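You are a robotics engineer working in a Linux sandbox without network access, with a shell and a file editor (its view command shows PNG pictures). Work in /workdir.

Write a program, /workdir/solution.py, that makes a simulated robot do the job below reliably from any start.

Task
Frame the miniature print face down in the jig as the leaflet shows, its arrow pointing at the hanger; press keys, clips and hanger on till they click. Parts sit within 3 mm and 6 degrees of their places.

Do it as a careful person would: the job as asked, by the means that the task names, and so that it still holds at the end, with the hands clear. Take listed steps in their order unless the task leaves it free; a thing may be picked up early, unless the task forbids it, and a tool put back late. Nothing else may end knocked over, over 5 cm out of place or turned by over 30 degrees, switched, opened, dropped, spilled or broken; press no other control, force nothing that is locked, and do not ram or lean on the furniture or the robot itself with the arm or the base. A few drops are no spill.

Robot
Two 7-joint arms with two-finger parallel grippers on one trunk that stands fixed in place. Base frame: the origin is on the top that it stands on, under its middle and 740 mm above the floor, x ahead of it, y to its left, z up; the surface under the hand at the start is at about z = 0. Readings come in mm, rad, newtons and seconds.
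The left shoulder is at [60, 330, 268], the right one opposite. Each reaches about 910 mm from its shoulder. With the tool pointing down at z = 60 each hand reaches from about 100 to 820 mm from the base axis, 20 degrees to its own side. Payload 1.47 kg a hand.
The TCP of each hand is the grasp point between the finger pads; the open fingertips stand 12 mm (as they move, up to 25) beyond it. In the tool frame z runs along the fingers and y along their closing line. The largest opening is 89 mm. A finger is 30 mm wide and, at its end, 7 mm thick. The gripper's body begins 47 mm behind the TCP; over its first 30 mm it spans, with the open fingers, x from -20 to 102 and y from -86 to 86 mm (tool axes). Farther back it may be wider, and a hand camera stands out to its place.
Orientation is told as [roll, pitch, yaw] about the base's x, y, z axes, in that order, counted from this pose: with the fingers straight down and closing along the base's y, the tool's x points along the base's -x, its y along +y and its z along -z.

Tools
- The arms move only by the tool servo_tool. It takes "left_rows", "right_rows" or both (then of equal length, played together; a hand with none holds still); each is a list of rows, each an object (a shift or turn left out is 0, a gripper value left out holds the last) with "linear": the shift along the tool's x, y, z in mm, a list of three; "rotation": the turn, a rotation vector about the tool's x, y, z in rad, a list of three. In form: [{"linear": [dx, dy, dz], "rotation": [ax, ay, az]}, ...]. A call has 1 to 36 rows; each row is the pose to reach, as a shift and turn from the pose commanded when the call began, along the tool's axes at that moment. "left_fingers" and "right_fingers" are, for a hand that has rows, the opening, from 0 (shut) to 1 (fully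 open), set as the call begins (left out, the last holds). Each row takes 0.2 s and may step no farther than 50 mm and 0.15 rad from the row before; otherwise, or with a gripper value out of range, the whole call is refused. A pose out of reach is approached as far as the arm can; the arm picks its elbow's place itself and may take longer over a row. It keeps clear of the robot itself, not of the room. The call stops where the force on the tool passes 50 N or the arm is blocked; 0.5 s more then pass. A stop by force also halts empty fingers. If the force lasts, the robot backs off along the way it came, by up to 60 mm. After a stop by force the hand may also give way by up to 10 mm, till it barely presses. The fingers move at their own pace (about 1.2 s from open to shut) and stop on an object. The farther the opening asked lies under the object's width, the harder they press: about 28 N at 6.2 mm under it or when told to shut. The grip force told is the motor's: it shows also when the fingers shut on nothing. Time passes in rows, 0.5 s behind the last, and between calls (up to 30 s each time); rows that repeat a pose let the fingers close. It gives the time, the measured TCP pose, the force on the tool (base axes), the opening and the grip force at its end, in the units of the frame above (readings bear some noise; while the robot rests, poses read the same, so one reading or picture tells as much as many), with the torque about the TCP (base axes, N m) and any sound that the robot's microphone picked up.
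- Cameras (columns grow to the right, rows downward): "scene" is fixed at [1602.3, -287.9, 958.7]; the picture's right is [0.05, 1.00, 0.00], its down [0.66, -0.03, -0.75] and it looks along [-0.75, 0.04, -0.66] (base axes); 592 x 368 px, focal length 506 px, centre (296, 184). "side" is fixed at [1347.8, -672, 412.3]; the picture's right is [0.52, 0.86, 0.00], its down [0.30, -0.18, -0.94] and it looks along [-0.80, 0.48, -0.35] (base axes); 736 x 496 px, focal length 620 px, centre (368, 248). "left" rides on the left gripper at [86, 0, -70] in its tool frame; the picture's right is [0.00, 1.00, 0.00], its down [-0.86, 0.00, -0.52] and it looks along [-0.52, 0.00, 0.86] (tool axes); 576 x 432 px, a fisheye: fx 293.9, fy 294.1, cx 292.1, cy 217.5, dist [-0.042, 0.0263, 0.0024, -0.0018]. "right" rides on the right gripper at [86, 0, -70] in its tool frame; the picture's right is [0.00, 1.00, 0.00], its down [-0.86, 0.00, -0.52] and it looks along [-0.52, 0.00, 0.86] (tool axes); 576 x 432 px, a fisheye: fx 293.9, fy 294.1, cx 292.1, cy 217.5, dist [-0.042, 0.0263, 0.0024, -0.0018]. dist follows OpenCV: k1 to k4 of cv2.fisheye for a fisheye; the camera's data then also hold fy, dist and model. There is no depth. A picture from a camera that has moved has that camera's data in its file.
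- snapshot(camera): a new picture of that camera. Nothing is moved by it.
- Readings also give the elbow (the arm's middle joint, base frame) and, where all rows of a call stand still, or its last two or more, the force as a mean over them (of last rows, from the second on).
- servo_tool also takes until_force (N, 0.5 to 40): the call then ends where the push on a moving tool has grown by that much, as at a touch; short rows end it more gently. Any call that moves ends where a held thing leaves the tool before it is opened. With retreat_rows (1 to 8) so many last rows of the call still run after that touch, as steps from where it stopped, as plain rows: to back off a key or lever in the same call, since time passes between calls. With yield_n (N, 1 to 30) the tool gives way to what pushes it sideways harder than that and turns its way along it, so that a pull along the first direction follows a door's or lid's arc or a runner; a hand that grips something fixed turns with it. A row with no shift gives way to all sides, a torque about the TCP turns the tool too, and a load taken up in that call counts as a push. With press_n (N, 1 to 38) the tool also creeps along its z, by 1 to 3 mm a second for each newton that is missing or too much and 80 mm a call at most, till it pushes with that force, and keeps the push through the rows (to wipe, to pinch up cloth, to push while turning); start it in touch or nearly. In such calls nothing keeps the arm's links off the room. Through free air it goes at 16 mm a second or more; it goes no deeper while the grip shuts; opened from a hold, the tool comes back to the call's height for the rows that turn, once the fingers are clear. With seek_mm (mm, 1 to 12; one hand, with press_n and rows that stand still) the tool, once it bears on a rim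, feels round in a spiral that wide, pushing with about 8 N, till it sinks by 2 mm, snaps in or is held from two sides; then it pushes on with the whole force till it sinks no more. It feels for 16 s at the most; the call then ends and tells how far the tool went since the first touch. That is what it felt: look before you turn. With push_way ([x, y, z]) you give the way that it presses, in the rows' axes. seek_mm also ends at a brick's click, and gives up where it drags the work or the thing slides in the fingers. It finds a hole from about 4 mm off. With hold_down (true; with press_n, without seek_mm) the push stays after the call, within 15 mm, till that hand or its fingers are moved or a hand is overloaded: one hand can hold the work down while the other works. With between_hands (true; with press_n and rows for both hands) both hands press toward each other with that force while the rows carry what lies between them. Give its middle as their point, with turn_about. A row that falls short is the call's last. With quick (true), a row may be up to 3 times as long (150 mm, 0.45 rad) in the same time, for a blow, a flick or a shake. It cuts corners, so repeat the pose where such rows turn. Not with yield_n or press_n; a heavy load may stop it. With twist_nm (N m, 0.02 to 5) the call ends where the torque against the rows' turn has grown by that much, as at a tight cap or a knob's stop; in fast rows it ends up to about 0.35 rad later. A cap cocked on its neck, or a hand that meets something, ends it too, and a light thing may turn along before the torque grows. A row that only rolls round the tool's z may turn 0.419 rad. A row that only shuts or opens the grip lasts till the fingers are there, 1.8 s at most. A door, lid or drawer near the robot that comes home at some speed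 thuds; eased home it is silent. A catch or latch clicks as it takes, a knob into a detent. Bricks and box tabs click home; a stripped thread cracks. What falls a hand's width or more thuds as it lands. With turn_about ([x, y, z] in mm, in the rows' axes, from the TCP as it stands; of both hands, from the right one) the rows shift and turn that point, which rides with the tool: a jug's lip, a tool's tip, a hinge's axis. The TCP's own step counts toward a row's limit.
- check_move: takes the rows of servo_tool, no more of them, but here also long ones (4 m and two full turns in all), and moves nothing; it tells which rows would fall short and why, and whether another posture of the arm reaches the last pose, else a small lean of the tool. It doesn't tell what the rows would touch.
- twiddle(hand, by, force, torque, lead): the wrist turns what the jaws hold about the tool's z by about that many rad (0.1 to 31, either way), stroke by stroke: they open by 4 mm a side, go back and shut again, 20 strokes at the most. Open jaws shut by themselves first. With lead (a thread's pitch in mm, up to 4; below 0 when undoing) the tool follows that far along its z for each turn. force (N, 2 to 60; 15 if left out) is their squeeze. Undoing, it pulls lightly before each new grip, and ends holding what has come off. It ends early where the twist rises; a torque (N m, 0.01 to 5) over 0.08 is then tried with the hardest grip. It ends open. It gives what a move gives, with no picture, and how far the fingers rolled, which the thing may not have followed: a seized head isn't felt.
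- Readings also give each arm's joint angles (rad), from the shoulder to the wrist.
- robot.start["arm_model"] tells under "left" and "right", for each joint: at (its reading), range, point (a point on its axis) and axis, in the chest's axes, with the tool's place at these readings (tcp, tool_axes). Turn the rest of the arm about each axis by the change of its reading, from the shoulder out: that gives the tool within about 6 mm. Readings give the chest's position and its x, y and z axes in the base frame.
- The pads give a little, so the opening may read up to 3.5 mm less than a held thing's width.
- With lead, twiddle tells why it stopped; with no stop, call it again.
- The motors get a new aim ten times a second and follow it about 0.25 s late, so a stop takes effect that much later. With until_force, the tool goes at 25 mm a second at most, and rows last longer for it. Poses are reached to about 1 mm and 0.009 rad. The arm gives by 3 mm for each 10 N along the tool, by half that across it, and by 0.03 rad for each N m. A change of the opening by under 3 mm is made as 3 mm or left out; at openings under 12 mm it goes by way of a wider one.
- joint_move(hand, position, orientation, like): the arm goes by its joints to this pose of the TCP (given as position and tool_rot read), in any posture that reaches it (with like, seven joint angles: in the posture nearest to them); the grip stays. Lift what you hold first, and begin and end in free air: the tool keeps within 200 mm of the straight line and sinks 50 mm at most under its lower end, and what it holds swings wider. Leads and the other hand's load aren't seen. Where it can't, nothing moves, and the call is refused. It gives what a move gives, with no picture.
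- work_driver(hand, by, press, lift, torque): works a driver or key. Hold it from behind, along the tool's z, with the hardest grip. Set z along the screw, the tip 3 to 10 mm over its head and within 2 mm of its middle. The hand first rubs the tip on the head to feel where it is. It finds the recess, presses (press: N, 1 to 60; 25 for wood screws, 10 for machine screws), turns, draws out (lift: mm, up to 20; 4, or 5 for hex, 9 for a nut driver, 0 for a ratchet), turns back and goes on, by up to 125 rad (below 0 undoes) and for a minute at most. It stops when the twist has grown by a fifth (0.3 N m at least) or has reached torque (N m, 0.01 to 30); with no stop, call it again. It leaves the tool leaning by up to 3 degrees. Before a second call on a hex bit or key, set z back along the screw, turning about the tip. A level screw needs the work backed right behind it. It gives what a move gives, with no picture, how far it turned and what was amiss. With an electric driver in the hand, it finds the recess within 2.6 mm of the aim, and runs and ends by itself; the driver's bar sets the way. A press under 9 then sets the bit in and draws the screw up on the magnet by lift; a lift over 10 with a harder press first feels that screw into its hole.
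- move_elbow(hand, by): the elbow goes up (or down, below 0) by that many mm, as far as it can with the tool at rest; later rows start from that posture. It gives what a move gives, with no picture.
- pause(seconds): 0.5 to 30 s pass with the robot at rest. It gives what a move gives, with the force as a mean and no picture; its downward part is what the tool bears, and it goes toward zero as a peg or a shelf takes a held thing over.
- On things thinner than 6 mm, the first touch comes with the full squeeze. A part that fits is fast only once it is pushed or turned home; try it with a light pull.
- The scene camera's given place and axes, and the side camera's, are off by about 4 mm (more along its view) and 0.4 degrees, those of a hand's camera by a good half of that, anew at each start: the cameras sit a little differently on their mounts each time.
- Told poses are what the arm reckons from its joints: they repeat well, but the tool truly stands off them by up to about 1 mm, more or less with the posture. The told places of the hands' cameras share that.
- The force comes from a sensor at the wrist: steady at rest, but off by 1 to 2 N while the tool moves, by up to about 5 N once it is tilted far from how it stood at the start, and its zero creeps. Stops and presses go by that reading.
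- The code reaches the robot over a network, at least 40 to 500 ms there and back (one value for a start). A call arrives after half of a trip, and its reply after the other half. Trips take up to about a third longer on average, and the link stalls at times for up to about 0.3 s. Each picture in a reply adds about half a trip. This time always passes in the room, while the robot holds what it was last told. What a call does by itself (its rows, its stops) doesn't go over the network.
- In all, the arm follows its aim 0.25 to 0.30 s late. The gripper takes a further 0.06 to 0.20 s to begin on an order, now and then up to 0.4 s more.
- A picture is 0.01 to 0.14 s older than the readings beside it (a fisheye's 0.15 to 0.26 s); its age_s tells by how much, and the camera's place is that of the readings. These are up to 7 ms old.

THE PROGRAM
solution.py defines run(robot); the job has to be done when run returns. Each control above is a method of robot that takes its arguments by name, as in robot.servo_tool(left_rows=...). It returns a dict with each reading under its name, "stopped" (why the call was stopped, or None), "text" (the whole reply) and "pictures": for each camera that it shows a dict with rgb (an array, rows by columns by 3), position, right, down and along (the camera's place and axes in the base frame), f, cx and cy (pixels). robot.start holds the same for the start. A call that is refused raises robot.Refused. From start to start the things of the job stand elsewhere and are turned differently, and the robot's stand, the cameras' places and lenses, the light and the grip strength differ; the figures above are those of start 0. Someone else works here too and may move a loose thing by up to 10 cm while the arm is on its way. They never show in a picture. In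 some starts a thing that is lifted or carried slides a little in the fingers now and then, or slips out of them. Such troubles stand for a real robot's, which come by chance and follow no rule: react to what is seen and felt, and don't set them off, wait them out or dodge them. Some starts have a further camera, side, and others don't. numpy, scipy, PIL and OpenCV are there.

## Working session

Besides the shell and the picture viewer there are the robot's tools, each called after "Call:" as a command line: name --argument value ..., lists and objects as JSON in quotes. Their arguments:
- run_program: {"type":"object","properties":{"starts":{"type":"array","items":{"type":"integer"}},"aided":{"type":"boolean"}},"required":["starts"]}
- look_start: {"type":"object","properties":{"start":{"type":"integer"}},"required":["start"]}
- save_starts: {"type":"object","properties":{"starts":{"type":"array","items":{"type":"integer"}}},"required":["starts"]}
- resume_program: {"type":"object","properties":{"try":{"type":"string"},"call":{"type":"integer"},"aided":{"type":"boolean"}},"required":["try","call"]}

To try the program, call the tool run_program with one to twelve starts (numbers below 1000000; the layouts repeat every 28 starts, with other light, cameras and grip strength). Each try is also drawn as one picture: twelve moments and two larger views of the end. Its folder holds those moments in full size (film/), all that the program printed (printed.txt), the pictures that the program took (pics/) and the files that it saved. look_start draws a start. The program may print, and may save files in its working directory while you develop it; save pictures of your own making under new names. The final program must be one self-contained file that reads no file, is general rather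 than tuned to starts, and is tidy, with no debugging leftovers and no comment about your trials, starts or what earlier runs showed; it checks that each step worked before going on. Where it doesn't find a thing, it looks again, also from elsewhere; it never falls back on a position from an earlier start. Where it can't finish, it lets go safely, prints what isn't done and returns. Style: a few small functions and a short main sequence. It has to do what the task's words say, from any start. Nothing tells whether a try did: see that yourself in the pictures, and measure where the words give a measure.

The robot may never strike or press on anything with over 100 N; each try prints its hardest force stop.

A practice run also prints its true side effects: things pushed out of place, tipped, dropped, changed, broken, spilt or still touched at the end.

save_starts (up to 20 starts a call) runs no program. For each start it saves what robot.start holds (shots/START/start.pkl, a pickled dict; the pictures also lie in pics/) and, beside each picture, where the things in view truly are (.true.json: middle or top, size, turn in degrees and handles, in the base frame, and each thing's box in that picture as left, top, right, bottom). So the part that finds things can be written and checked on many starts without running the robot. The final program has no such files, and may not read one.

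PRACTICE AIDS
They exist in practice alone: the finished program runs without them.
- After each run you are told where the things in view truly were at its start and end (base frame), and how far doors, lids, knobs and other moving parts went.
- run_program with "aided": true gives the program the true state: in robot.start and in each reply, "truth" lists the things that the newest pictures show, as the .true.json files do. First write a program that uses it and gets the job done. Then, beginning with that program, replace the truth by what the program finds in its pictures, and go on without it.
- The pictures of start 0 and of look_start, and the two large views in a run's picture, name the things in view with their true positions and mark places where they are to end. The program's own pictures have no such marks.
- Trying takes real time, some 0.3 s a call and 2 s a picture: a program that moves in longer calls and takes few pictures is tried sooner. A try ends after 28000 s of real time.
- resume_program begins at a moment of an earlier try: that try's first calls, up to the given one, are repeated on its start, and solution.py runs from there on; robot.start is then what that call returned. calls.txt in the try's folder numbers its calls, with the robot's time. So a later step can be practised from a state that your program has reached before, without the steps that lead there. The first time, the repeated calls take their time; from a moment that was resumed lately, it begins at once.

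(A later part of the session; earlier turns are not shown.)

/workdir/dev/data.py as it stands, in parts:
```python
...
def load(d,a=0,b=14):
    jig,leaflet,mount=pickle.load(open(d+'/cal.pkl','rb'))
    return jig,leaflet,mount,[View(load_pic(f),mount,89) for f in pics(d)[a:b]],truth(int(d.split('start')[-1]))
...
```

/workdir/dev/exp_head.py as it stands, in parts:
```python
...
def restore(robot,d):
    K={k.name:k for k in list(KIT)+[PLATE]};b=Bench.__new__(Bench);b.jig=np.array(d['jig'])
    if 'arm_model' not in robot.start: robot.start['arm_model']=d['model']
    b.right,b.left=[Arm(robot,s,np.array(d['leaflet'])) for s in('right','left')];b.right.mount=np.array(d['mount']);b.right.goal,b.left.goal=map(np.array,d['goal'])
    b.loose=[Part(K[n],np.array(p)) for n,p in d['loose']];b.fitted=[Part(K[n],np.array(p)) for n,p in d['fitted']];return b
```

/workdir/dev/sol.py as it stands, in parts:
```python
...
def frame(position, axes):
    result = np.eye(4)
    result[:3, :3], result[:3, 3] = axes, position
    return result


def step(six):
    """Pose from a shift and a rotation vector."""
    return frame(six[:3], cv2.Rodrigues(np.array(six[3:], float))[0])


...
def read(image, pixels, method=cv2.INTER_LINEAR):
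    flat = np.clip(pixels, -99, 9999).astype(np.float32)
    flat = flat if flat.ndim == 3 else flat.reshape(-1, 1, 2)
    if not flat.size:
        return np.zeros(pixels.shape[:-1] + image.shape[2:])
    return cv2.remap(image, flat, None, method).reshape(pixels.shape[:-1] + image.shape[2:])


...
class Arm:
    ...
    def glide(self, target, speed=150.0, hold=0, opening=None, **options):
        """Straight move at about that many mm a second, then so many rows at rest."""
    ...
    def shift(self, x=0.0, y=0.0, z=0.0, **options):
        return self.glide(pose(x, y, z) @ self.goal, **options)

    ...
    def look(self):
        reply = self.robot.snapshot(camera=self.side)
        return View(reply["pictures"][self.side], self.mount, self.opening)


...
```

```bash
cd /workdir/dev; cat p6_parts.py p7_bench.py exp_head.py; tail -80 ../solution.py
```

```text
# ---------------------------------------------------------------- the parts

def near(value, middle, width):
    return ramp(abs(value - middle), 1.6 * width, 0.6 * width)


def rail_colour(bright, red, yellow):
    return ramp(yellow, 0.22, 0.32) * ramp(yellow - 1.5 * red, 0.32, 0.22)


def key_colour(bright, red, yellow):
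    return ramp(bright, -0.3, -0.6) * ramp(red, -0.02, 0.06) * near(yellow, 0.0, 0.14)


def brass_colour(bright, red, yellow):
    return ramp(yellow - 1.5 * red, 0.17, 0.36) * ramp(yellow, 0.05, 0.2)


def pane_colour(bright, red, yellow):
    return near(red, -0.135, 0.06) * near(yellow, -0.07, 0.06) * near(bright, -0.1, 0.3)


def teal_colour(bright, red, yellow):
    return ramp(red, -0.25, -0.4)


def backing_colour(bright, red, yellow):
    return near(red, 0.14, 0.07) * near(yellow, 0.2, 0.08)


@dataclass(eq=False)
class Kind:
    """What a part looks like and how it may be held. A grip is its place along the part, the
    hand's yaw, the height of the fingertips and the width between the fingers."""
    name: str
    shape: Shape
    colour: object
    level: float
    grips: list = ()
    rim: float = 5.0


def both_ways(grips):
    return [(x, yaw + turn, tip, width) for x, yaw, tip, width in grips for turn in (0, np.pi)]


def rail_kind(name, half, shifts):
    return Kind(name, rail_shape(half), rail_colour, 13, both_ways((x, 0, 9.5, 30) for x in shifts))


def sheet_kind(name, colour, holes=()):
    return Kind(name, Shape([(SHEET, 0, 2)], holes, np.pi), colour, 2, both_ways((x, 0, -0.7, 55) for x in (0, 20, -20)))


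SHEET = box(60, 27.5)
HANGER_PINS = [(34.0, 12.0), (34.0, -12.0)]
LONG_RAIL = rail_kind("long rail", 90.4, (0, 15, -15, 30, -30))
SHORT_RAIL = rail_kind("short rail", 57.8, (0, 9, -9))
KEY = Kind("key", Shape([([(9.25, 5.75), (0, 2.9), (-9.25, 5.75), (-9.25, -5.75), (0, -2.9), (9.25, -5.75)], 0, 14)],
                        period=np.pi, spacing=1.2),
           key_colour, 8, both_ways([(0, 0, 8.5, 11.5), (0, np.pi / 2, 8.5, 18.5)]))
PANE = sheet_kind("pane", pane_colour)
MAT = sheet_kind("mat", teal_colour, [(box(47, 14.5), 0, 2)])
PRINT = sheet_kind("print", teal_colour)
BACKING = Kind("backing", Shape([(SHEET, 0, 6)] + [(disc(2.2, *pin), 6, 12) for pin in HANGER_PINS], period=np.pi,
                                skip=lambda points: (abs(points[:, 0]) < 50) & (abs(points[:, 1]) < 20)),
               backing_colour, 6, both_ways((x, 0, 2, 55) for x in (0, 20, -20, 38, -38)))
CLIP = Kind("clip", Shape([(np.vstack([disc(6)[5:16], disc(4, 21)[15:], disc(4, 21)[:6]]), 0, 1.5), (disc(6), 0, 11)], spacing=1.2),
            brass_colour, 4, both_ways((0, yaw, 4.5, 12) for yaw in np.array([0, 1, -1, 2, -2, 3, -3, 4]) * np.pi / 8))
HANGER = Kind("hanger", Shape([(box(17.5, 6), 7, 9.5), (disc(5.9, 12), 0, 7), (disc(5.9, -12), 0, 7)], period=np.pi, spacing=1.2),
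              brass_colour, 7, both_ways([(0, 0, 3, 12), (0, np.pi / 2, 3, 35.5)]))
BLOCK = Kind("block", Shape([(box(17.5, 6), 0, 8)], period=np.pi), backing_colour, 6)
PLATE = Kind("jig", JIG, None, PLATE_H)
RAILS, SHEETS = (LONG_RAIL, SHORT_RAIL), (PANE, MAT, PRINT, BACKING)
KIT = {LONG_RAIL: 2, SHORT_RAIL: 2, BACKING: 1, MAT: 1, PRINT: 1, PANE: 1, HANGER: 1, CLIP: 4, KEY: 4, BLOCK: 8}

RAIL_SEATS = [(LONG_RAIL, pose(0, -43, PLATE_H)), (LONG_RAIL, pose(0, 43, PLATE_H, np.pi)),
              (SHORT_RAIL, pose(75.5, 0, PLATE_H, np.pi / 2)), (SHORT_RAIL, pose(-75.5, 0, PLATE_H, -np.pi / 2))]
KEY_SEATS = [pose(75.5 * x, 43 * y, PLATE_H + RAIL_H - 14, -x * y * np.pi / 4) for x, y in ((1, 1), (-1, -1), (1, -1), (-1, 1))]
SHEET_SEATS = {kind: pose(z=PLATE_H + LIP_H + 2 * layer, yaw=np.pi) for layer, kind in enumerate(SHEETS)}
CLIP_SEATS = [seat @ pose(z=RAIL_H, yaw=np.pi / 2) for _, seat in RAIL_SEATS]
HANGER_SEAT = SHEET_SEATS[BACKING] @ pose(HANGER_PINS[0][0], 0, 6, np.pi / 2)


@dataclass(eq=False)
class Part:
    kind: Kind
    place: np.ndarray
    score: float = 0.0


def tints(view, jig):
    """Brightness, redness and yellowness of each pixel, measured against the board's own colour."""
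    logs = np.log(cv2.GaussianBlur(view.rgb, (0, 0), 0.7) + 8)
    points = ground(pose(BOARD_SHIFT), BOARD_HALF, 0, 5.0).reshape(-1, 3)
    points = apply(jig, points[(abs(points[:, 0]) > 115) | (abs(points[:, 1]) > 85)])
    seen = read(logs, view.project(points[view.sees(points)]))
    red, green, blue = np.moveaxis(logs - (np.median(seen, 0) if len(seen) else 0), -1, 0)
    return np.float32([(red + green + blue) / 3, red - green, green - blue])


def best_views(views, point, count):
    seeing = [view for view in views if view.sees(point + np.array([(0, 0, 0), (12, 12, 0), (-12, -12, 0)])).all()]
    return sorted(seeing, key=lambda view: np.linalg.norm(view.place[:3, 3] - point))[:count]


def candidates(kind, views, jig, origin, half, count):
    """Places around the origin that look like the kind of part, the likeliest first."""
    shape = kind.shape
    cell = 1.0 if shape.radius < 30 else 2.0
    points = ground(origin, half, BOARD_Z + kind.level + 6 * (kind in SHEETS), cell)
    evidence = top_view(views, [kind.colour(*tints(view, jig)) for view in views], points)[0]
    found = []
    for score, place in matches(evidence, points, shape, kind.rim, count):
        if score < 0.25:
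            break
        nearby = best_views(views, raised(place, BOARD_Z)[:3, 3], 4)
        if nearby:
            best = settle(kind, nearby, place)
            found.append(Part(kind, best.place, score * best.support))
            found[-1].info = (score, best.support)
    return sorted(found, key=lambda part: -part.score)


def settle(kind, views, place):
    """Fits a part that was found by its colour, either way round and at whatever height and slant it lies."""
    turn = 7 / kind.shape.radius
    if kind is BACKING:
        guesses = [pose(z=7, roll=roll, pitch=pitch) for roll, pitch in ((0, 0), (0.2, 0), (-0.2, 0), (0, 0.12), (0, -0.12))]
        spread = (5, 5, 6, 0.12, 0.07, turn)
    elif kind in SHEETS:
        guesses, spread = [pose(z=5)], (5, 5, 7, 0, 0, turn)
    else:
        guesses, spread = [pose(), pose(y=7, yaw=np.pi)][:1 + (kind in RAILS)], (5, 5, 1, 0, 0, turn)
    return max((fit(views, kind.shape, raised(place, BOARD_Z) @ guess, spread) for guess in guesses),
               key=lambda found: found.support)


def overlap(first, second):
    """Share of the first part's footprint that lies over or under the second."""
    shape = first.kind.shape
    points = ground(pose(), (shape.radius,) * 2, 0, 2.0).reshape(-1, 3)
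    points = apply(inv(second.place) @ first.place, points[np.isfinite(shape.span(points)[1])])
    return np.isfinite(second.kind.shape.span(points)[1]).mean()


# ---------------------------------------------------------------- the bench

LEFT_PARK = pose(350, 330, 330, yaw=-0.6 * np.pi)
HOVER = 42.0


class Bench:
    """The two arms, the jig and all that is known about the parts."""

    def __init__(self, robot):
        views = [View(picture, opening=FULL_OPEN if name in ("left", "right") else None)
                 for name, picture in robot.start["pictures"].items()]
        self.jig = find_jig(views)
        leaflet = find_leaflet(views, self.jig)
        self.right, self.left = Arm(robot, "right", leaflet), Arm(robot, "left", leaflet)
        self.left.travel(LEFT_PARK, floor=200)
        self.jig = calibrate(self.right, self.jig)
        self.fitted, self.loose = [Part(PLATE, self.jig)], []

    def survey(self):
        """Looks over the whole board and lists the loose parts."""
        self.right.set_opening(FULL_OPEN)
        views = survey_views(self.right, self.jig)
        self.loose = []
        for kind, count in KIT.items():
            count -= sum(part.kind is kind for part in self.fitted)
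            found = candidates(kind, views, self.jig, self.jig @ pose(BOARD_SHIFT), np.add(BOARD_HALF, 50), count + 5) if count else []
            for part in found:
                if count and part.score > 0.3 and all(overlap(part, other) < 0.3 for other in self.around(part)):
                    self.loose.append(part)
                    count -= 1

    def around(self, part):
        return [other for other in self.loose + self.fitted if other is not part
                and apart(other.place, part.place) < other.kind.shape.radius + part.kind.shape.radius + 50]


def hand_on(grip, tilt=0.0):
    """The hand's pose in the part's frame. A tilted hand pinches with the fingers' lower corner."""
    x, yaw, tip, width = grip
    corner = pose(x, 0, max(tip - 2.5, min(tip, 2.0)) + 3 * np.sin(tilt) if tilt else tip, yaw)
    return corner @ pose(pitch=-tilt) @ pose(12.0 if tilt else 0.0, 0, tip_depth(width))


def finger_room(hand, width, spare, others):
    """How far the fingers, opened by the spare on each side, stay from other parts; negative where they hit one."""
    for margin in (-1, 1.5, 3, 5):
        grown = max(margin, 0) + 1.5 * (margin < 0)
        slabs = [(15, 7, 0), (15, 7, 8), (9, 14, 13), (18, 21, 32)]
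        points = np.array([(x, side * y, up - tip_depth(width)) for half, thick, up in slabs for side in (1, -1)
                           for x in np.linspace(-half - grown + 1, half + grown - 1, 11)
                           for y in np.linspace(width / 2 + 1, width / 2 + spare + thick + grown - 1, 5)])
        points = apply(hand, points)
        for other in others:
            local = apply(inv(other.place), points)
            if (local[:, 2] < other.kind.shape.span(local)[1] + 0.2).any():
                return margin - 2
    return 5


def choose_grip(bench, arm, part, goals, tilts):
    """The best hand pose on the part (in its frame), its width, and the goal that it can be taken to."""
    best, lowest = None, np.inf
    for grip, tilt in product(part.kind.grips, tilts):
        hold, width = hand_on(grip, tilt), grip[3]
        cost = 12 * tilt + 0.12 * abs(grip[0]) + 2 * abs(np.sin(grip[1]))
        hand = part.place @ hold
        fingers = finger_room(hand, width, 4, bench.around(part)) if cost < lowest else -1
        if fingers < 0:
            continue
        room = min(arm.room(hand), arm.room(raised(hand, HOVER + 15)))
        for goal in goals if room > -25 else ():
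            there = goal @ hold
            blocked = part.kind in RAILS and finger_room(there, width, 3, bench.around(Part(part.kind, goal))) < 0
            total = cost + 1.5 * (5 - fingers) + 0.4 * (ROOMY - min(room, arm.room(there), arm.room(raised(there, HOVER))))
            if not blocked and total < min(lowest, 300):
                best, lowest = (hold, width, goal), total
    return best, lowest


def pick(bench, arm, part, hold, width):
    """Looks at the part once more, takes it and lifts it. Returns its pose in the hand's frame."""
    kind = part.kind
    arm.travel(raised(part.place @ hold, HOVER))
    arm.set_opening(min(width + 40, FULL_OPEN))
    view = arm.look()
    others = [(other.kind.shape, other.place) for other in bench.around(part) if other.place[2, 3] >= part.place[2, 3] - 3]
    seen = fit([view], kind.shape, part.place, (5, 5, 0.5, 0, 0, 4 / kind.shape.radius), others)
    print('  pick', kind.name, 'support %.2f' % seen.support, six_of(inv(part.place) @ seen.place))
    if seen.support < 0.4:
        raise Trouble("the %s is not where it was" % kind.name)
    part.place = seen.place
    hand = part.place @ hold
    spare = 4 + finger_room(hand, width, 4, bench.around(part))
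    arm.glide(raised(hand, 24), opening=width + 2 * max(spare, 4), hold=4)
    arm.glide(hand, speed=25, until_force=4, hold=2)
    view = arm.look()
    arm.set_opening(width - 2 if kind in SHEETS else max(width - 7, 0))
    print('  grip', arm.opening, arm.squeeze, (arm.hand - hand)[:3, 3])
    in_hand = inv(view.hand) @ part.place
    arm.shift(z=HOVER, speed=80)
    if abs(arm.opening - width) > 3.5 or arm.squeeze < 5:
        raise Trouble("the %s is not in the fingers" % kind.name)
    bench.loose.remove(part)
    return in_hand


def merged(parts, origin, keep=lambda points: np.ones(len(points), bool)):
    """One shape, in the origin's frame, of parts that stand upright."""
    prisms, edges = [], []
    for part in parts:
        link, shape = inv(origin) @ part.place, part.kind.shape
        prisms += [(apply(link, np.c_[outline, 0 * outline[:, 0]])[:, :2], low + link[2, 3], high + link[2, 3])
                   for outline, low, high in shape.prisms]
        edges.append(np.c_[apply(link, shape.edges[:, :3]), (shape.edges[:, 3:].reshape(-1, 3) @ link[:3, :3].T).reshape(-1, 9)])
    shape = Shape(prisms, spacing=100)
    edges = np.vstack(edges)
    shape.edges = edges[keep(edges[:, :3])]
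    return shape


def line_up(bench, arm, kind, in_hand, seat, gap, guide):
    """Brings the held part over its seat, by pictures that show it together with the guide shape."""
    spread = np.array([4, 1.5, 1.0, 0, 0.02, 0.2 if kind is CLIP else 0.02])
    spread = np.r_[abs(in_hand[:3, :3].T) @ spread[:3], abs(in_hand[:3, :3].T) @ spread[3:]]
    origin = bench.jig
    arm.travel(raised(origin @ seat, gap + 15) @ inv(in_hand))
    arm.glide(raised(origin @ seat, gap) @ inv(in_hand), hold=2)
    for _ in range(5):
        view = arm.look()
        held = fit([view], kind.shape, view.hand @ in_hand, spread)
        base = fit([view], guide, origin, (2.5, 2.5, 0.5, 0, 0, 0.012), [(kind.shape, held.place)])
        origin = base.place
        want = raised(origin @ seat, gap)
        miss = six_of(inv(want) @ held.place)
        print('  line', '%.2f/%d %.2f/%d' % (held.support, held.count, base.support, base.count), 'inhand', six_of(inv(view.hand @ in_hand) @ held.place) * [1, 1, 1, 57, 57, 57],
              'base', six_of(inv(bench.jig) @ origin)[[0, 1, 2, 5]] * [1, 1, 1, 57], 'miss', miss * [1, 1, 1, 57, 57, 57])
        if np.hypot(*miss[:2]) < 0.22 and abs(miss[5]) * kind.shape.radius < 0.3:
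            break
        arm.glide(pose(*want[:2, 3], yaw=-miss[5]) @ pose(*-held.place[:2, 3]) @ arm.goal, hold=2)
    return inv(view.hand) @ held.place, origin @ seat

import pickle
np.set_printoptions(precision=2,suppress=True,linewidth=200)
_note=Arm._note
def _n2(s,r):
    _note(s,r)
    x=[l[:110] for l in s.text.split('\n') if not l.startswith(('time_s','left_','right_','chest','right joints','left joints','stopped in row','hardest','stops so'))]
    if x and r is not s.robot.start: print('   !!',x)
Arm._note=_n2
def dump(b,name):
    pickle.dump(dict(jig=b.jig,leaflet=b.right.leaflet,mount=b.right.mount,goal=(b.right.goal,b.left.goal),loose=[(p.kind.name,p.place) for p in b.loose],fitted=[(p.kind.name,p.place) for p in b.fitted]),open(name+'.pkl','wb'))
def restore(robot,d):
    K={k.name:k for k in list(KIT)+[PLATE]};b=Bench.__new__(Bench);b.jig=np.array(d['jig'])
    if 'arm_model' not in robot.start: robot.start['arm_model']=d['model']
    b.right,b.left=[Arm(robot,s,np.array(d['leaflet'])) for s in('right','left')];b.right.mount=np.array(d['mount']);b.right.goal,b.left.goal=map(np.array,d['goal'])
    b.loose=[Part(K[n],np.array(p)) for n,p in d['loose']];b.fitted=[Part(K[n],np.array(p)) for n,p in d['fitted']];return b
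    arm.glide(raised(hand, 24), opening=width + 2 * max(spare, 4), hold=4)
    arm.glide(hand, speed=25, until_force=4, hold=2)
    view = arm.look()
    arm.set_opening(width - 2 if kind in SHEETS else max(width - 7, 0))
    print('  grip', arm.opening, arm.squeeze, (arm.hand - hand)[:3, 3])
    in_hand = inv(view.hand) @ part.place
    arm.shift(z=HOVER, speed=80)
    if abs(arm.opening - width) > 3.5 or arm.squeeze < 5:
        raise Trouble("the %s is not in the fingers" % kind.name)
    bench.loose.remove(part)
    return in_hand


def merged(parts, origin, keep=lambda points: np.ones(len(points), bool)):
    """One shape, in the origin's frame, of parts that stand upright."""
    prisms, edges = [], []
    for part in parts:
        link, shape = inv(origin) @ part.place, part.kind.shape
        prisms += [(apply(link, np.c_[outline, 0 * outline[:, 0]])[:, :2], low + link[2, 3], high + link[2, 3])
                   for outline, low, high in shape.prisms]
        edges.append(np.c_[apply(link, shape.edges[:, :3]), (shape.edges[:, 3:].reshape(-1, 3) @ link[:3, :3].T).reshape(-1, 9)])
    shape = Shape(prisms, spacing=100)
    edges = np.vstack(edges)
    shape.edges = edges[keep(edges[:, :3])]
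    return shape


def line_up(bench, arm, kind, in_hand, seat, gap, guide):
    """Brings the held part over its seat, by pictures that show it together with the guide shape."""
    spread = np.array([4, 1.5, 1.0, 0, 0.02, 0.2 if kind is CLIP else 0.02])
    spread = np.r_[abs(in_hand[:3, :3].T) @ spread[:3], abs(in_hand[:3, :3].T) @ spread[3:]]
    origin = bench.jig
    arm.travel(raised(origin @ seat, gap + 15) @ inv(in_hand))
    arm.glide(raised(origin @ seat, gap) @ inv(in_hand), hold=2)
    for _ in range(5):
        view = arm.look()
        held = fit([view], kind.shape, view.hand @ in_hand, spread)
        base = fit([view], guide, origin, (2.5, 2.5, 0.5, 0, 0, 0.012), [(kind.shape, held.place)])
        origin = base.place
        want = raised(origin @ seat, gap)
        miss = six_of(inv(want) @ held.place)
        print('  line', '%.2f/%d %.2f/%d' % (held.support, held.count, base.support, base.count), 'inhand', six_of(inv(view.hand @ in_hand) @ held.place) * [1, 1, 1, 57, 57, 57],
              'base', six_of(inv(bench.jig) @ origin)[[0, 1, 2, 5]] * [1, 1, 1, 57], 'miss', miss * [1, 1, 1, 57, 57, 57])
        if np.hypot(*miss[:2]) < 0.22 and abs(miss[5]) * kind.shape.radius < 0.3:
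            break
        arm.glide(pose(*want[:2, 3], yaw=-miss[5]) @ pose(*-held.place[:2, 3]) @ arm.goal, hold=2)
    return inv(view.hand) @ held.place, origin @ seat

import pickle
np.set_printoptions(precision=2,suppress=True,linewidth=200)
_note=Arm._note
def _n2(s,r):
    _note(s,r)
    x=[l[:110] for l in s.text.split('\n') if not l.startswith(('time_s','left_','right_','chest'))]
    if x and r is not s.robot.start: print('   !!',x)
Arm._note=_n2
def dump(b,name):
    pickle.dump(dict(jig=b.jig,leaflet=b.right.leaflet,mount=b.right.mount,goal=(b.right.goal,b.left.goal),loose=[(p.kind.name,p.place) for p in b.loose],fitted=[(p.kind.name,p.place) for p in b.fitted]),open(name+'.pkl','wb'))
def restore(robot,d):
    K={k.name:k for k in list(KIT)+[PLATE]};b=Bench.__new__(Bench);b.jig=np.array(d['jig'])
    if 'arm_model' not in robot.start: robot.start['arm_model']=d['model']
    b.right,b.left=[Arm(robot,s,np.array(d['leaflet'])) for s in('right','left')];b.right.mount=np.array(d['mount']);b.right.goal,b.left.goal=map(np.array,d['goal'])
    b.loose=[Part(K[n],np.array(p)) for n,p in d['loose']];b.fitted=[Part(K[n],np.array(p)) for n,p in d['fitted']];return b
def run(robot):
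    b=Bench(robot);b.survey();arm=b.right;dump(b,'s0')
    print([(p.kind.name,round(p.score,2)) for p in b.loose])
    for kind,seat in RAIL_SEATS:
        opts=[(choose_grip(b,arm,p,[b.jig@seat],(0,.25,.5,.7)),p) for p in b.loose if p.kind is kind]
        ((hold,width,goal),cost),p=min(opts,key=lambda o:o[0][1])
        print(kind.name,cost)
        ih=pick(b,arm,p,hold,width)
        gap=12 if kind is LONG_RAIL else 22
        ih,goal=line_up(b,arm,kind,ih,seat,gap,JIG if kind is LONG_RAIL else merged(b.fitted,b.jig))
        arm.shift(z=-gap-1.5,speed=15,until_force=5,hold=1)
        print('  down',(arm.hand@ih-goal)[:3,3],arm.force)
        arm.set_opening(width+6);arm.shift(z=40,hold=1);arm.set_opening(89)
        v=arm.look();j=fit([v],JIG,b.jig,(2,2,.5,0,0,.01),[(kind.shape,goal)]+[(q.kind.shape,q.place) for q in b.fitted[1:]]);r=fit([v],kind.shape,j.place@seat,(2,2,.1,0,0,.02))
        print('  result',r.support,six_of(inv(j.place@seat)@r.place)*[1,1,1,57,57,57])
        b.fitted.append(Part(kind,b.jig@seat))
    dump(b,'s1')
```

View /workdir/start0/pics/000_side.png

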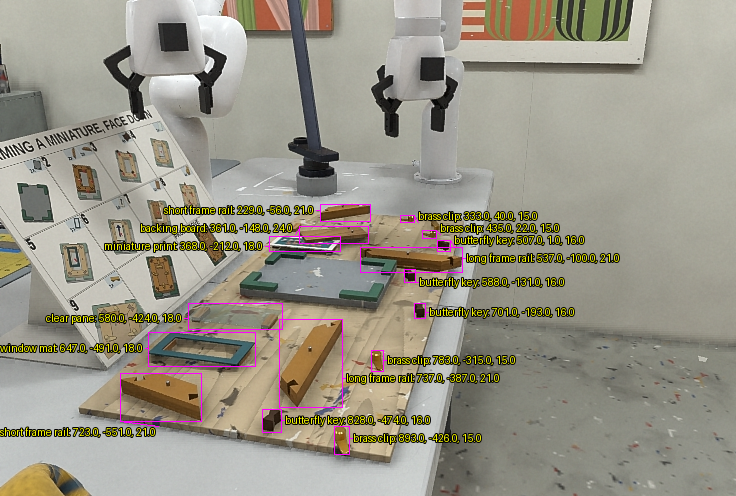

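```bash
cd /workdir; ls runs/009_start24 runs/009_start24/film; ls runs/009_start24/pics | head -80; cat runs/009_start24/printed.txt | cut -c1-220 | head -120
```

```text
runs/009_start24:
calls.txt
film
film.png
pics
printed.txt
s0.pkl
s1.pkl
solution.py

runs/009_start24/film:
00_0s.png
01_12s.png
02_28s.png
03_39s.png
04_57s.png
05_77s.png
06_95s.png
07_108s.png
08_134s.png
09_153s.png
10_184s.png
11_202s.png
000_left.json
000_left.png
000_right.json
000_right.png
000_scene.json
000_scene.png
000_side.json
000_side.png
005_right.json
005_right.png
009_right.json
009_right.png
013_right.json
013_right.png
016_right.json
016_right.png
022_right.json
022_right.png
025_right.json
025_right.png
029_right.json
029_right.png
032_right.json
032_right.png
036_right.json
036_right.png
039_right.json
039_right.png
043_right.json
043_right.png
047_right.json
047_right.png
050_right.json
050_right.png
054_right.json
054_right.png
058_right.json
058_right.png
062_right.json
062_right.png
068_right.json
068_right.png
070_right.json
070_right.png
072_right.json
072_right.png
075_right.json
075_right.png
077_right.json
077_right.png
084_right.json
084_right.png
088_right.json
088_right.png
092_right.json
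092_right.png
098_right.json
098_right.png
100_right.json
100_right.png
102_right.json
102_right.png
104_right.json
104_right.png
107_right.json
107_right.png
114_right.json
114_right.png
117_right.json
117_right.png
121_right.json
121_right.png
127_right.json
127_right.png
129_right.json
129_right.png
131_right.json
131_right.png
133_right.json
133_right.png
   !! ["right joints allow a turn about the tool's z of: [0.524, -6.283]"]
   !! ["right joints allow a turn about the tool's z of: [2.094, -4.189]"]
   !! ["right joints allow a turn about the tool's z of: [3.84, -2.443]"]
   !! ["right joints allow a turn about the tool's z of: [5.934, -0.698]"]
   !! ["right joints allow a turn about the tool's z of: [5.934, -0.698]"]
   !! ["right joints allow a turn about the tool's z of: [1.571, -4.712]"]
   !! ["right joints allow a turn about the tool's z of: [2.094, -5.411]"]
   !! ["right joints allow a turn about the tool's z of: [0.873, -5.411]"]
   !! ["right joints allow a turn about the tool's z of: [1.047, -5.236]"]
   !! ["right joints allow a turn about the tool's z of: [1.222, -4.887]"]
   !! ["right joints allow a turn about the tool's z of: [1.396, -4.712]"]
   !! ["right joints allow a turn about the tool's z of: [2.618, -4.538]"]
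   !! ["right joints allow a turn about the tool's z of: [2.618, -4.363]"]
   !! ["right joints allow a turn about the tool's z of: [2.967, -4.189]"]
   !! ["right joints allow a turn about the tool's z of: [1.745, -4.189]"]
[('long rail', np.float32(0.64)), ('long rail', np.float32(0.61)), ('short rail', np.float32(0.54)), ('short rail', np.float32(0.41)), ('backing', np.float32(0.56)), ('mat', np.float32(0.52)), ('print', np.float32(0.4)),
long rail 0.0
   !! ["right joints allow a turn about the tool's z of: [4.887, -1.396]"]
  pick long rail support 0.91 [ 0.04  0.5   0.12 -0.    0.   -0.  ]
   !! ["right joints allow a turn about the tool's z of: [4.887, -1.396]"]
   !! ["right joints allow a turn about the tool's z of: [5.411, -2.094]"]
   !! ["right joints allow a turn about the tool's z of: [5.411, -2.094]"]
  grip 29.9 19.4 [-0.27 -0.14  0.15]
   !! ["right joints allow a turn about the tool's z of: [4.887, -1.396]"]
   !! ["right joints allow a turn about the tool's z of: [4.363, -2.967]"]
  line 0.81/255 0.88/200 inhand [-0.12  0.17  0.17 -0.    0.   -0.06] base [-0.22 -0.36  0.09  0.11] miss [-0.1  -1.01  0.28  0.05 -0.03  0.14]
   !! ["right joints allow a turn about the tool's z of: [4.363, -2.967]"]
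  line 0.80/255 0.90/198 inhand [-0.13  0.17  0.19 -0.    0.01 -0.06] base [-0.39 -0.26 -0.02  0.12] miss [ 0.01  0.4   0.29  0.05 -0.03 -0.37]
   !! ["right joints allow a turn about the tool's z of: [4.363, -2.967]"]
  line 0.80/255 0.85/201 inhand [-0.12  0.17  0.18 -0.    0.02 -0.07] base [-0.33 -0.44  0.1   0.11] miss [-0.06  0.42 -0.02  0.06 -0.01  0.13]
   !! ["right joints allow a turn about the tool's z of: [4.363, -2.967]"]
  line 0.81/255 0.86/206 inhand [-0.13  0.18  0.18 -0.   -0.01 -0.06] base [-0.47 -0.47  0.05  0.11] miss [ 0.63 -0.26  0.75  0.06 -0.04  0.15]
   !! ["right joints allow a turn about the tool's z of: [4.363, -2.967]"]
  line 0.82/255 0.90/195 inhand [-0.15  0.17  0.16 -0.   -0.   -0.06] base [-0.22 -0.42  0.01  0.12] miss [-0.74 -0.3   0.63  0.06 -0.05 -0.36]
   !! ["right joints allow a turn about the tool's z of: [4.363, -2.967]"]
   !! ["right joints allow a turn about the tool's z of: [4.363, -2.967]"]
  down [-0.52  1.1   0.21] [-2.4 -0.4  4.1]
   !! ["right joints allow a turn about the tool's z of: [4.363, -2.967]"]
   !! ["right joints allow a turn about the tool's z of: [4.363, -2.443]"]
   !! ["right joints allow a turn about the tool's z of: [4.363, -2.443]"]
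  result 0.9262829 [ 0.31 -0.08  0.01 -0.    0.    0.02]
long rail 0.0
   !! ["right joints allow a turn about the tool's z of: [5.76, -0.698]"]
  pick long rail support 0.94 [-0.15  0.19  0.09 -0.    0.   -0.  ]
   !! ["right joints allow a turn about the tool's z of: [5.76, -0.698]"]
   !! ["right joints allow a turn about the tool's z of: [5.934, -0.698]"]
   !! ["right joints allow a turn about the tool's z of: [5.934, -0.698]"]
  grip 29.9 18.8 [-0.07  0.27  0.32]
   !! ["right joints allow a turn about the tool's z of: [5.76, -0.698]"]
   !! ["right joints allow a turn about the tool's z of: [0.524, -6.283]"]
  line 0.85/255 0.68/200 inhand [ 0.03 -0.04  0.2  -0.    0.05  0.01] base [0.06 0.29 0.14 0.11] miss [-0.13  0.84  0.73 -0.12  0.18  0.09]
   !! ["right joints allow a turn about the tool's z of: [0.524, -6.283]"]
  line 0.85/255 0.68/200 inhand [ 0.01 -0.04  0.2  -0.    0.04  0.01] base [0.13 0.24 0.15 0.11] miss [-0.14  0.87  0.73 -0.12  0.17  0.09]
   !! ["right joints allow a turn about the tool's z of: [0.524, -6.283]"]
  line 0.85/255 0.69/197 inhand [ 0.03 -0.03  0.21 -0.    0.04  0.  ] base [0.16 0.26 0.19 0.1 ] miss [-0.03 -0.73  0.51 -0.13  0.18 -0.39]
   !! ["right joints allow a turn about the tool's z of: [0.524, -6.283]"]
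  line 0.85/255 0.70/211 inhand [ 0.02 -0.04  0.2  -0.    0.05 -0.01] base [0.04 0.3  0.21 0.  ] miss [ 0.9  -0.15  0.17 -0.13  0.19  0.19]
   !! ["right joints allow a turn about the tool's z of: [0.524, -6.283]"]
  line 0.85/255 0.68/197 inhand [ 0.05 -0.03  0.22 -0.    0.03 -0.  ] base [0.05 0.39 0.28 0.07] miss [-0.96  0.1   0.04 -0.12  0.17  0.13]
   !! ["right joints allow a turn about the tool's z of: [0.524, -6.283]"]
   !! ["right joints allow a turn about the tool's z of: [0.524, -6.283]"]
  down [-0.38  0.34 -0.17] [-0.9  0.2  3.3]
   !! ["right joints allow a turn about the tool's z of: [0.524, -6.283]"]
   !! ["right joints allow a turn about the tool's z of: [0.524, -5.76]"]
   !! ["right joints allow a turn about the tool's z of: [0.524, -5.76]"]
  result 0.9150435 [-0.08  0.56  0.   -0.    0.   -0.18]
short rail 0.0
   !! ["right joints allow a turn about the tool's z of: [1.222, -5.411]"]
  pick short rail support 0.91 [ 0.   -0.    0.14 -0.    0.    0.  ]
   !! ["right joints allow a turn about the tool's z of: [1.222, -5.411]"]
   !! ["right joints allow a turn about the tool's z of: [1.222, -5.411]"]
   !! ["right joints allow a turn about the tool's z of: [1.222, -5.411]"]
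  grip 29.9 16.6 [-0.08 -0.09  0.14]
   !! ["right joints allow a turn about the tool's z of: [1.222, -5.411]"]
   !! ["right joints allow a turn about the tool's z of: [5.76, -1.571]"]
  line 0.86/166 0.80/746 inhand [ 0.02  0.97  0.35 -0.   -0.07 -0.34] base [-0.16 -0.43  0.07  0.01] miss [-0.37  0.56  0.58 -0.11 -0.18 -0.59]
   !! ["right joints allow a turn about the tool's z of: [5.76, -1.571]"]
  line 0.84/166 0.78/748 inhand [ 0.02  0.97  0.34 -0.   -0.07 -0.35] base [-0.01 -0.3  -0.02 -0.  ] miss [-0.46  0.54  0.4  -0.11 -0.15  0.13]
   !! ["right joints allow a turn about the tool's z of: [5.76, -1.571]"]
  line 0.84/166 0.77/746 inhand [ 0.04  0.97  0.36 -0.   -0.08 -0.34] base [-0.06 -0.65  0.    0.02] miss [ 0.21 -0.18  0.26 -0.09 -0.18  0.12]
   !! ["right joints allow a turn about the tool's z of: [5.76, -1.571]"]
  line 0.85/166 0.77/746 inhand [ 0.02  0.97  0.34 -0.   -0.07 -0.34] base [-0.02 -0.62  0.    0.03] miss [ 0.15 -0.14  0.25 -0.09 -0.17  0.11]
   !! ["right joints allow a turn about the tool's z of: [5.76, -1.571]", 'stopped in row 8 (right hand): the force on the tool changed by as much as was asked; the commanded pose now l']
  down [-0.72  0.95  6.23] [-0.7  0.   0. ]
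   !! ["right joints allow a turn about the tool's z of: [5.76, -1.571]"]
   !! ["right joints allow a turn about the tool's z of: [5.76, -1.047]"]
   !! ["right joints allow a turn about the tool's z of: [5.76, -1.047]"]
  result 0.6618759 [-1.41  0.26  0.01 -0.    0.   -0.38]
short rail 0.0
   !! ["right joints allow a turn about the tool's z of: [6.283, -0.698]"]
  pick short rail support 0.83 [ 0.38 -0.03  0.01 -0.    0.   -0.  ]
   !! ["right joints allow a turn about the tool's z of: [6.283, -0.698]"]
   !! ["right joints allow a turn about the tool's z of: [6.283, -0.175]"]
   !! ["right joints allow a turn about the tool's z of: [6.283, -0.175]"]
  grip 29.9 16.7 [-0.25  0.14 -0.16]
   !! ["right joints allow a turn about the tool's z of: [6.283, -0.698]"]
   !! ["right joints allow a turn about the tool's z of: [2.269, -3.84]"]
  line 0.83/166 0.81/887 inhand [ 0.21  0.68  0.4  -0.   -0.09 -0.08] base [0.11 0.08 0.32 0.04] miss [ 1.68  0.44  0.33  0.05 -0.23  0.07]
   !! ["right joints allow a turn about the tool's z of: [2.269, -3.84]"]
  line 0.85/166 0.78/897 inhand [ 0.24  0.69  0.4  -0.   -0.09 -0.08] base [-0.1  -0.1   0.3   0.04] miss [-0.79 -0.16  0.23  0.03 -0.24  0.07]
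   !! ["right joints allow a turn about the tool's z of: [2.269, -3.84]"]
  line 0.85/166 0.82/895 inhand [ 0.24  0.69  0.4  -0.   -0.09 -0.09] base [-0.03  0.09  0.3   0.05] miss [-0.07  0.51 -0.03  0.05 -0.23  0.06]
   !! ["right joints allow a turn about the tool's z of: [2.269, -3.84]"]
  line 0.85/166 0.80/891 inhand [ 0.24  0.68  0.43 -0.   -0.09 -0.07] base [ 0.3  -0.16  0.35  0.03] miss [ 0.69 -0.23 -0.07  0.03 -0.22 -0.43]
   !! ["right joints allow a turn about the tool's z of: [2.269, -3.84]"]
  line 0.85/166 0.83/895 inhand [ 0.24  0.69  0.41 -0.   -0.1  -0.09] base [-0.73  0.62  0.22  0.01] miss [-0.    0.6   0.76  0.04 -0.22  0.06]
   !! ["right joints allow a turn about the tool's z of: [2.269, -3.84]"]
   !! ["right joints allow a turn about the tool's z of: [2.269, -4.014]", 'stopped in row 9 (right hand): the force on the tool changed by as much as was asked; the commanded pose now l']
  down [ 0.19  0.65 -0.11] [-0.4  0.3  0.3]
   !! ["right joints allow a turn about the tool's z of: [2.269, -4.014]"]
   !! ["right joints allow a turn about the tool's z of: [2.094, -3.84]"]
   !! ["right joints allow a turn about the tool's z of: [2.094, -3.84]"]
  result 0.68788654 [-0.08 -0.33  0.   -0.    0.    0.14]
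```

```bash
cd /workdir; ls runs/009_start24/pics/*.png | tail -8; cat dev/sheet.py; tail -5 runs/009_start24/calls.txt | cut -c1-300; ls pics shots/0 shots/0/pics
```

```text
runs/009_start24/pics/143_right.png
runs/009_start24/pics/146_right.png
runs/009_start24/pics/152_right.png
runs/009_start24/pics/154_right.png
runs/009_start24/pics/156_right.png
runs/009_start24/pics/158_right.png
runs/009_start24/pics/160_right.png
runs/009_start24/pics/167_right.png
import sys,glob,cv2,numpy as np
# usage: sheet.py rundir first last [cols] [scale]
d=sorted(glob.glob('/workdir/runs/%s*'%sys.argv[1]))[-1]
fs=[f for f in sorted(glob.glob(d+'/pics/*.png'),key=lambda f:(int(f.split('/')[-1].split('_')[0]),f)) if '/000_' not in f]
a,b=int(sys.argv[2]),int(sys.argv[3]);c=int(sys.argv[4]) if len(sys.argv)>4 else 4;k=float(sys.argv[5]) if len(sys.argv)>5 else .75
ims=[]
for i,f in list(enumerate(fs))[a:b]:
    im=cv2.resize(cv2.imread(f),(int(576*k),int(432*k)),interpolation=cv2.INTER_AREA);cv2.putText(im,'%d %s'%(i,f.split('/')[-1][:-4]),(3,14),0,.5,(0,0,255),2);ims.append(im)
while len(ims)%c: ims.append(ims[0]*0)
cv2.imwrite('/tmp/a.png',np.vstack([np.hstack(ims[i:i+c]) for i in range(0,len(ims),c)]));print(d,len(fs))
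137 196.2 s servo_tool
138 197.7 s servo_tool
139 198.9 s servo_tool
140 201.6 s servo_tool
141 201.7 s snapshot
pics:

shots/0:
pics
start.pkl

shots/0/pics:
000_left.json
000_left.png
000_left.true.json
000_right.json
000_right.png
000_right.true.json
000_scene.json
000_scene.png
000_scene.true.json
000_side.json
000_side.png
000_side.true.json
```

```bash
cd /workdir; python3 -c "
import cv2,glob
fs=sorted(glob.glob('runs/009_start24/pics/*_right.png'))
ims=[cv2.imread(f) for f in (fs[-1],fs[-2])]
import numpy as np
cv2.imwrite('/tmp/a.png',cv2.resize(np.hstack(ims),None,fx=1.4,fy=1.4,interpolation=cv2.INTER_CUBIC))"
```

```text
(no output)
```

View /tmp/a.png

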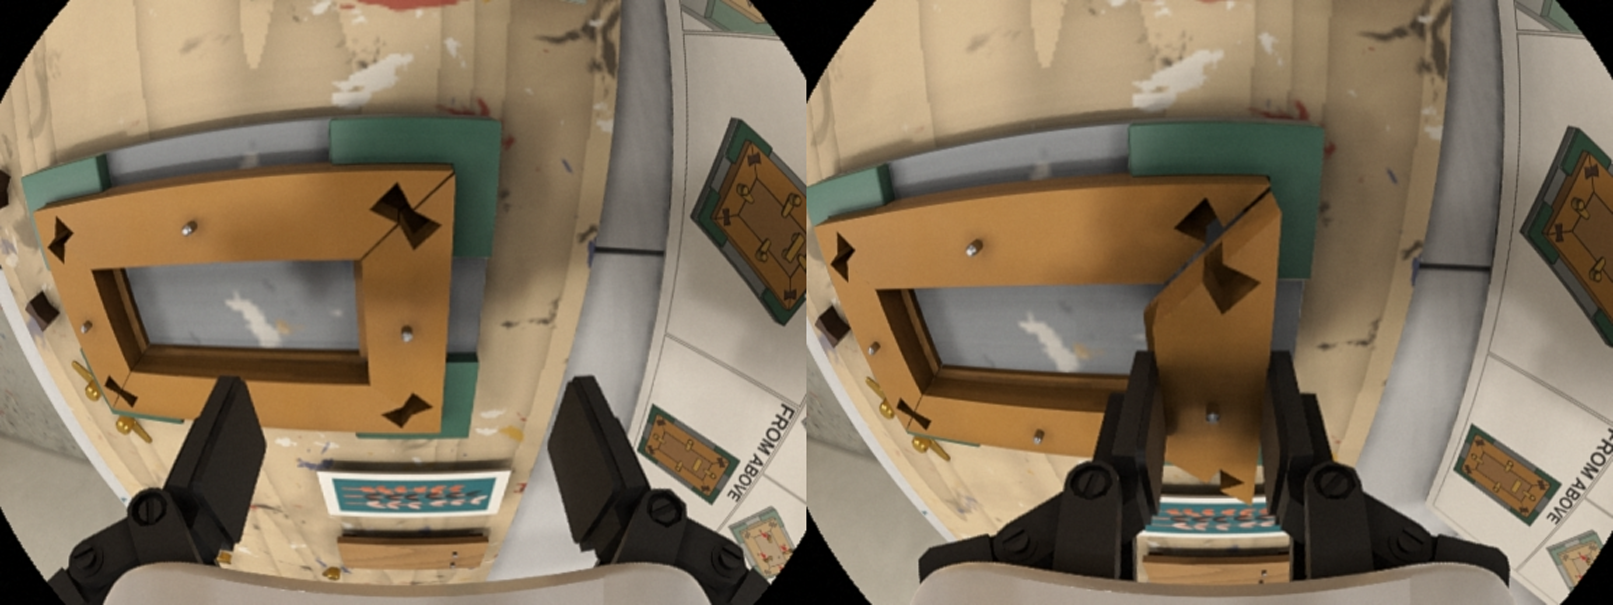

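```bash
cd /workdir/dev; cat > mkexp.py <<'E'
import sys,pickle,base64,subprocess,numpy as np
# usage: mkexp.py body.py [state.pkl]
subprocess.run(['sh','/workdir/dev/mk.sh'],cwd='/workdir/dev')
s=open('/workdir/dev/sol.py').read()+open('/workdir/dev/exp_head.py').read()
if len(sys.argv)>2:
    d=pickle.load(open(sys.argv[2],'rb'))
    if 'model' not in d: d['model']=pickle.load(open('/workdir/shots/24/start.pkl','rb'))['arm_model']
    s+='import base64\nSTATE=pickle.loads(base64.b64decode(%r))\n'%base64.b64encode(pickle.dumps(d))
open('/workdir/solution.py','w').write(s+open(sys.argv[1]).read())
E
cat > /tmp/e.py <<'E'
def run(robot):
    b=restore(robot,STATE);arm=b.right
    g0=arm.goal.copy()
    def eul(h): return np.degrees(Rotation.from_matrix(h[:3,:3]).as_euler('xyz'))
    def show(tag,pic=False):
        s='%s cmd %s %s read %s %s'%(tag,arm.goal[:3,3],eul(arm.goal),arm.hand[:3,3],eul(arm.hand))
        if pic:
            v=arm.look();s+=' cam %s %s'%(v.hand[:3,3],eul(v.hand))
        print(s)
    show('0',True)
    for k in range(12): arm.shift(x=.2,hold=1);show('x',True)
    for k in range(6): arm.shift(x=-.2,hold=1);show('-x',True)
    for k in range(8): arm.shift(y=.2,hold=1);show('y')
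    for k in range(8): arm.shift(z=.2,hold=1);show('z')
    for ax in (5,4,3):
        for k in range(8):
            m=np.zeros(6);m[ax]=np.radians(.15)
            arm.glide(frame(arm.goal[:3,3],step(m)[:3,:3]@arm.goal[:3,:3]),hold=1);show('r%d'%ax,ax!=5)
E
python3 mkexp.py /tmp/e.py ../runs/009_start24/s1.pkl; cat mk.sh
```

```text
#!/bin/bash
# builds dev/sol.py from the parts
cd /workdir/dev; cat p[0-9]_*.py > sol.py
```

Call:
resume_program --try "009_start24" --call 141

```text
start 24: the program ran to its end; ended at 272 s after 93 calls; force stops 0; side effects: none; picture: runs/010_start24/film.png
truly, at the start (base frame, mm): short frame rail middle [698.0, -557.0, 21.0], turned -135.0 degrees; long frame rail middle [737.0, -387.0, 21.0], turned 135.0 degrees; short frame rail middle [208.0, -70.0, 21.0], turned -124.0 degrees; long frame rail middle [405.0, -55.0, 21.0], turned 135.0 degrees; clear pane middle [580.0, -424.0, 18.0], turned 135.0 degrees; window mat middle [647.0, -491.0, 18.0], turned 135.0 degrees; miniature print middle [368.0, -212.0, 18.0], turned 135.0 degrees; backing board middle [301.0, -145.0, 23.0], turned 135.0 degrees; butterfly key middle [836.0, -383.0, 16.0], turned -41.0 degrees; butterfly key middle [844.0, -325.0, 16.0], turned -21.0 degrees; butterfly key middle [690.0, -201.0, 16.0], turned 58.0 degrees; butterfly key middle [629.0, -150.0, 16.0], turned 121.0 degrees; brass clip middle [535.0, -101.0, 15.0], turned 70.0 degrees; brass clip middle [878.0, -396.0, 15.0], turned -88.0 degrees; brass clip middle [583.0, -116.0, 15.0], turned -94.0 degrees; brass clip middle [304.0, -32.0, 15.0], turned 12.0 degrees
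truly, at the end (base frame, mm): short frame rail middle [582.0, -210.0, 35.0], turned 135.0 degrees; long frame rail middle [502.0, -233.0, 35.0], turned -135.0 degrees; short frame rail middle [479.0, -313.0, 35.0], turned -45.0 degrees; long frame rail middle [560.0, -290.0, 35.0], turned 45.0 degrees; clear pane middle [580.0, -424.0, 18.0], turned 135.0 degrees; window mat middle [647.0, -491.0, 18.0], turned 135.0 degrees; miniature print middle [368.0, -212.0, 18.0], turned 135.0 degrees; backing board middle [301.0, -145.0, 23.0], turned 135.0 degrees; butterfly key middle [836.0, -383.0, 16.0], turned -41.0 degrees; butterfly key middle [844.0, -325.0, 16.0], turned -21.0 degrees; butterfly key middle [690.0, -201.0, 16.0], turned 58.0 degrees; butterfly key middle [629.0, -150.0, 16.0], turned 121.0 degrees; brass clip middle [535.0, -101.0, 15.0], turned 70.0 degrees; brass clip middle [878.0, -396.0, 15.0], turned -88.0 degrees; brass clip middle [583.0, -116.0, 15.0], turned -94.0 degrees; brass clip middle [304.0, -32.0, 15.0], turned 12.0 degrees
478.4 -313.8   99.1] [ -0.04   0.21 -43.72] read [ 478.2 -314.5   99.3] [  0.     0.   -43.98] cam [ 478.55 -315.58   99.48] [  0.11  -0.01 -43.91]
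r4 cmd [ 478.4 -313.8   99.1] [ -0.14   0.32 -43.72] read [ 478.2 -314.5   99.3] [  0.     0.   -43.98] cam [ 478.56 -315.59   99.48] [  0.1   -0.01 -43.91]
r4 cmd [ 478.4 -313.8   99.1] [ -0.25   0.43 -43.72] read [ 478.4 -314.5   99.3] [ -0.29   0.29 -43.98] cam [ 478.86 -315.47   99.41] [ -0.24   0.34 -43.92]
r4 cmd [ 478.4 -313.8   99.1] [ -0.35   0.53 -43.72] read [ 478.3 -314.5   99.3] [ -0.29   0.4  -43.98] cam [ 478.76 -315.47   99.41] [ -0.24   0.34 -43.92]
r4 cmd [ 478.4 -313.8   99.1] [ -0.45   0.64 -43.72] read [ 478.3 -314.5   99.3] [ -0.29   0.4  -43.98] cam [ 478.76 -315.48   99.41] [ -0.24   0.34 -43.92]
r4 cmd [ 478.4 -313.8   99.1] [ -0.56   0.75 -43.72] read [ 478.5 -314.6   99.3] [ -0.57   0.69 -43.98] cam [ 478.99 -315.43   99.56] [ -0.57   0.71 -43.94]
r4 cmd [ 478.4 -313.8   99.1] [ -0.66   0.86 -43.72] read [ 478.4 -314.6   99.3] [ -0.57   0.69 -43.98] cam [ 478.89 -315.44   99.56] [ -0.57   0.7  -43.94]
r4 cmd [ 478.4 -313.8   99.1] [ -0.76   0.97 -43.72] read [ 478.4 -314.6   99.3] [ -0.57   0.69 -43.98] cam [ 478.88 -315.44   99.56] [ -0.57   0.71 -43.94]
r3 cmd [ 478.4 -313.8   99.1] [ -0.66   1.07 -43.72] read [ 478.4 -314.6   99.3] [ -0.57   0.69 -43.98] cam [ 478.89 -315.43   99.56] [ -0.57   0.71 -43.94]
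r3 cmd [ 478.4 -313.8   99.1] [ -0.55   1.17 -43.72] read [ 477.6 -313.8   99.3] [ -0.34   1.03 -43.98] cam [ 477.98 -314.74   99.59] [ -0.21   1.05 -43.94]
r3 cmd [ 478.4 -313.8   99.1] [ -0.44   1.28 -43.72] read [ 478.1 -314.    99.1] [ -0.29   1.09 -43.98] cam [ 478.66 -315.16   99.28] [ -0.22   1.05 -43.92]
r3 cmd [ 478.4 -313.8   99.1] [ -0.33   1.38 -43.71] read [ 478.1 -314.    99.2] [ -0.29   1.09 -43.98] cam [ 478.66 -315.16   99.28] [ -0.22   1.05 -43.92]
r3 cmd [ 478.4 -313.8   99.1] [ -0.22   1.49 -43.71] read [ 478.1 -314.    99.2] [ -0.29   1.09 -43.98] cam [ 478.66 -315.16   99.28] [ -0.22   1.05 -43.92]
r3 cmd [ 478.4 -313.8   99.1] [ -0.11   1.59 -43.71] read [ 478.1 -314.2   99.1] [  0.11   1.43 -43.92] cam [ 478.69 -314.97   99.38] [  0.16   1.38 -43.91]
r3 cmd [ 478.4 -313.8   99.1] [ -0.01   1.69 -43.7 ] read [ 478.1 -314.1   99.1] [  0.11   1.43 -43.92] cam [ 478.7  -314.96   99.48] [  0.15   1.38 -43.92]
r3 cmd [ 478.4 -313.8   99.1] [  0.1   1.8 -43.7] read [ 478.1 -314.1   99.1] [  0.11   1.43 -43.92] cam [ 478.69 -314.97   99.38] [  0.15   1.38 -43.91]
```

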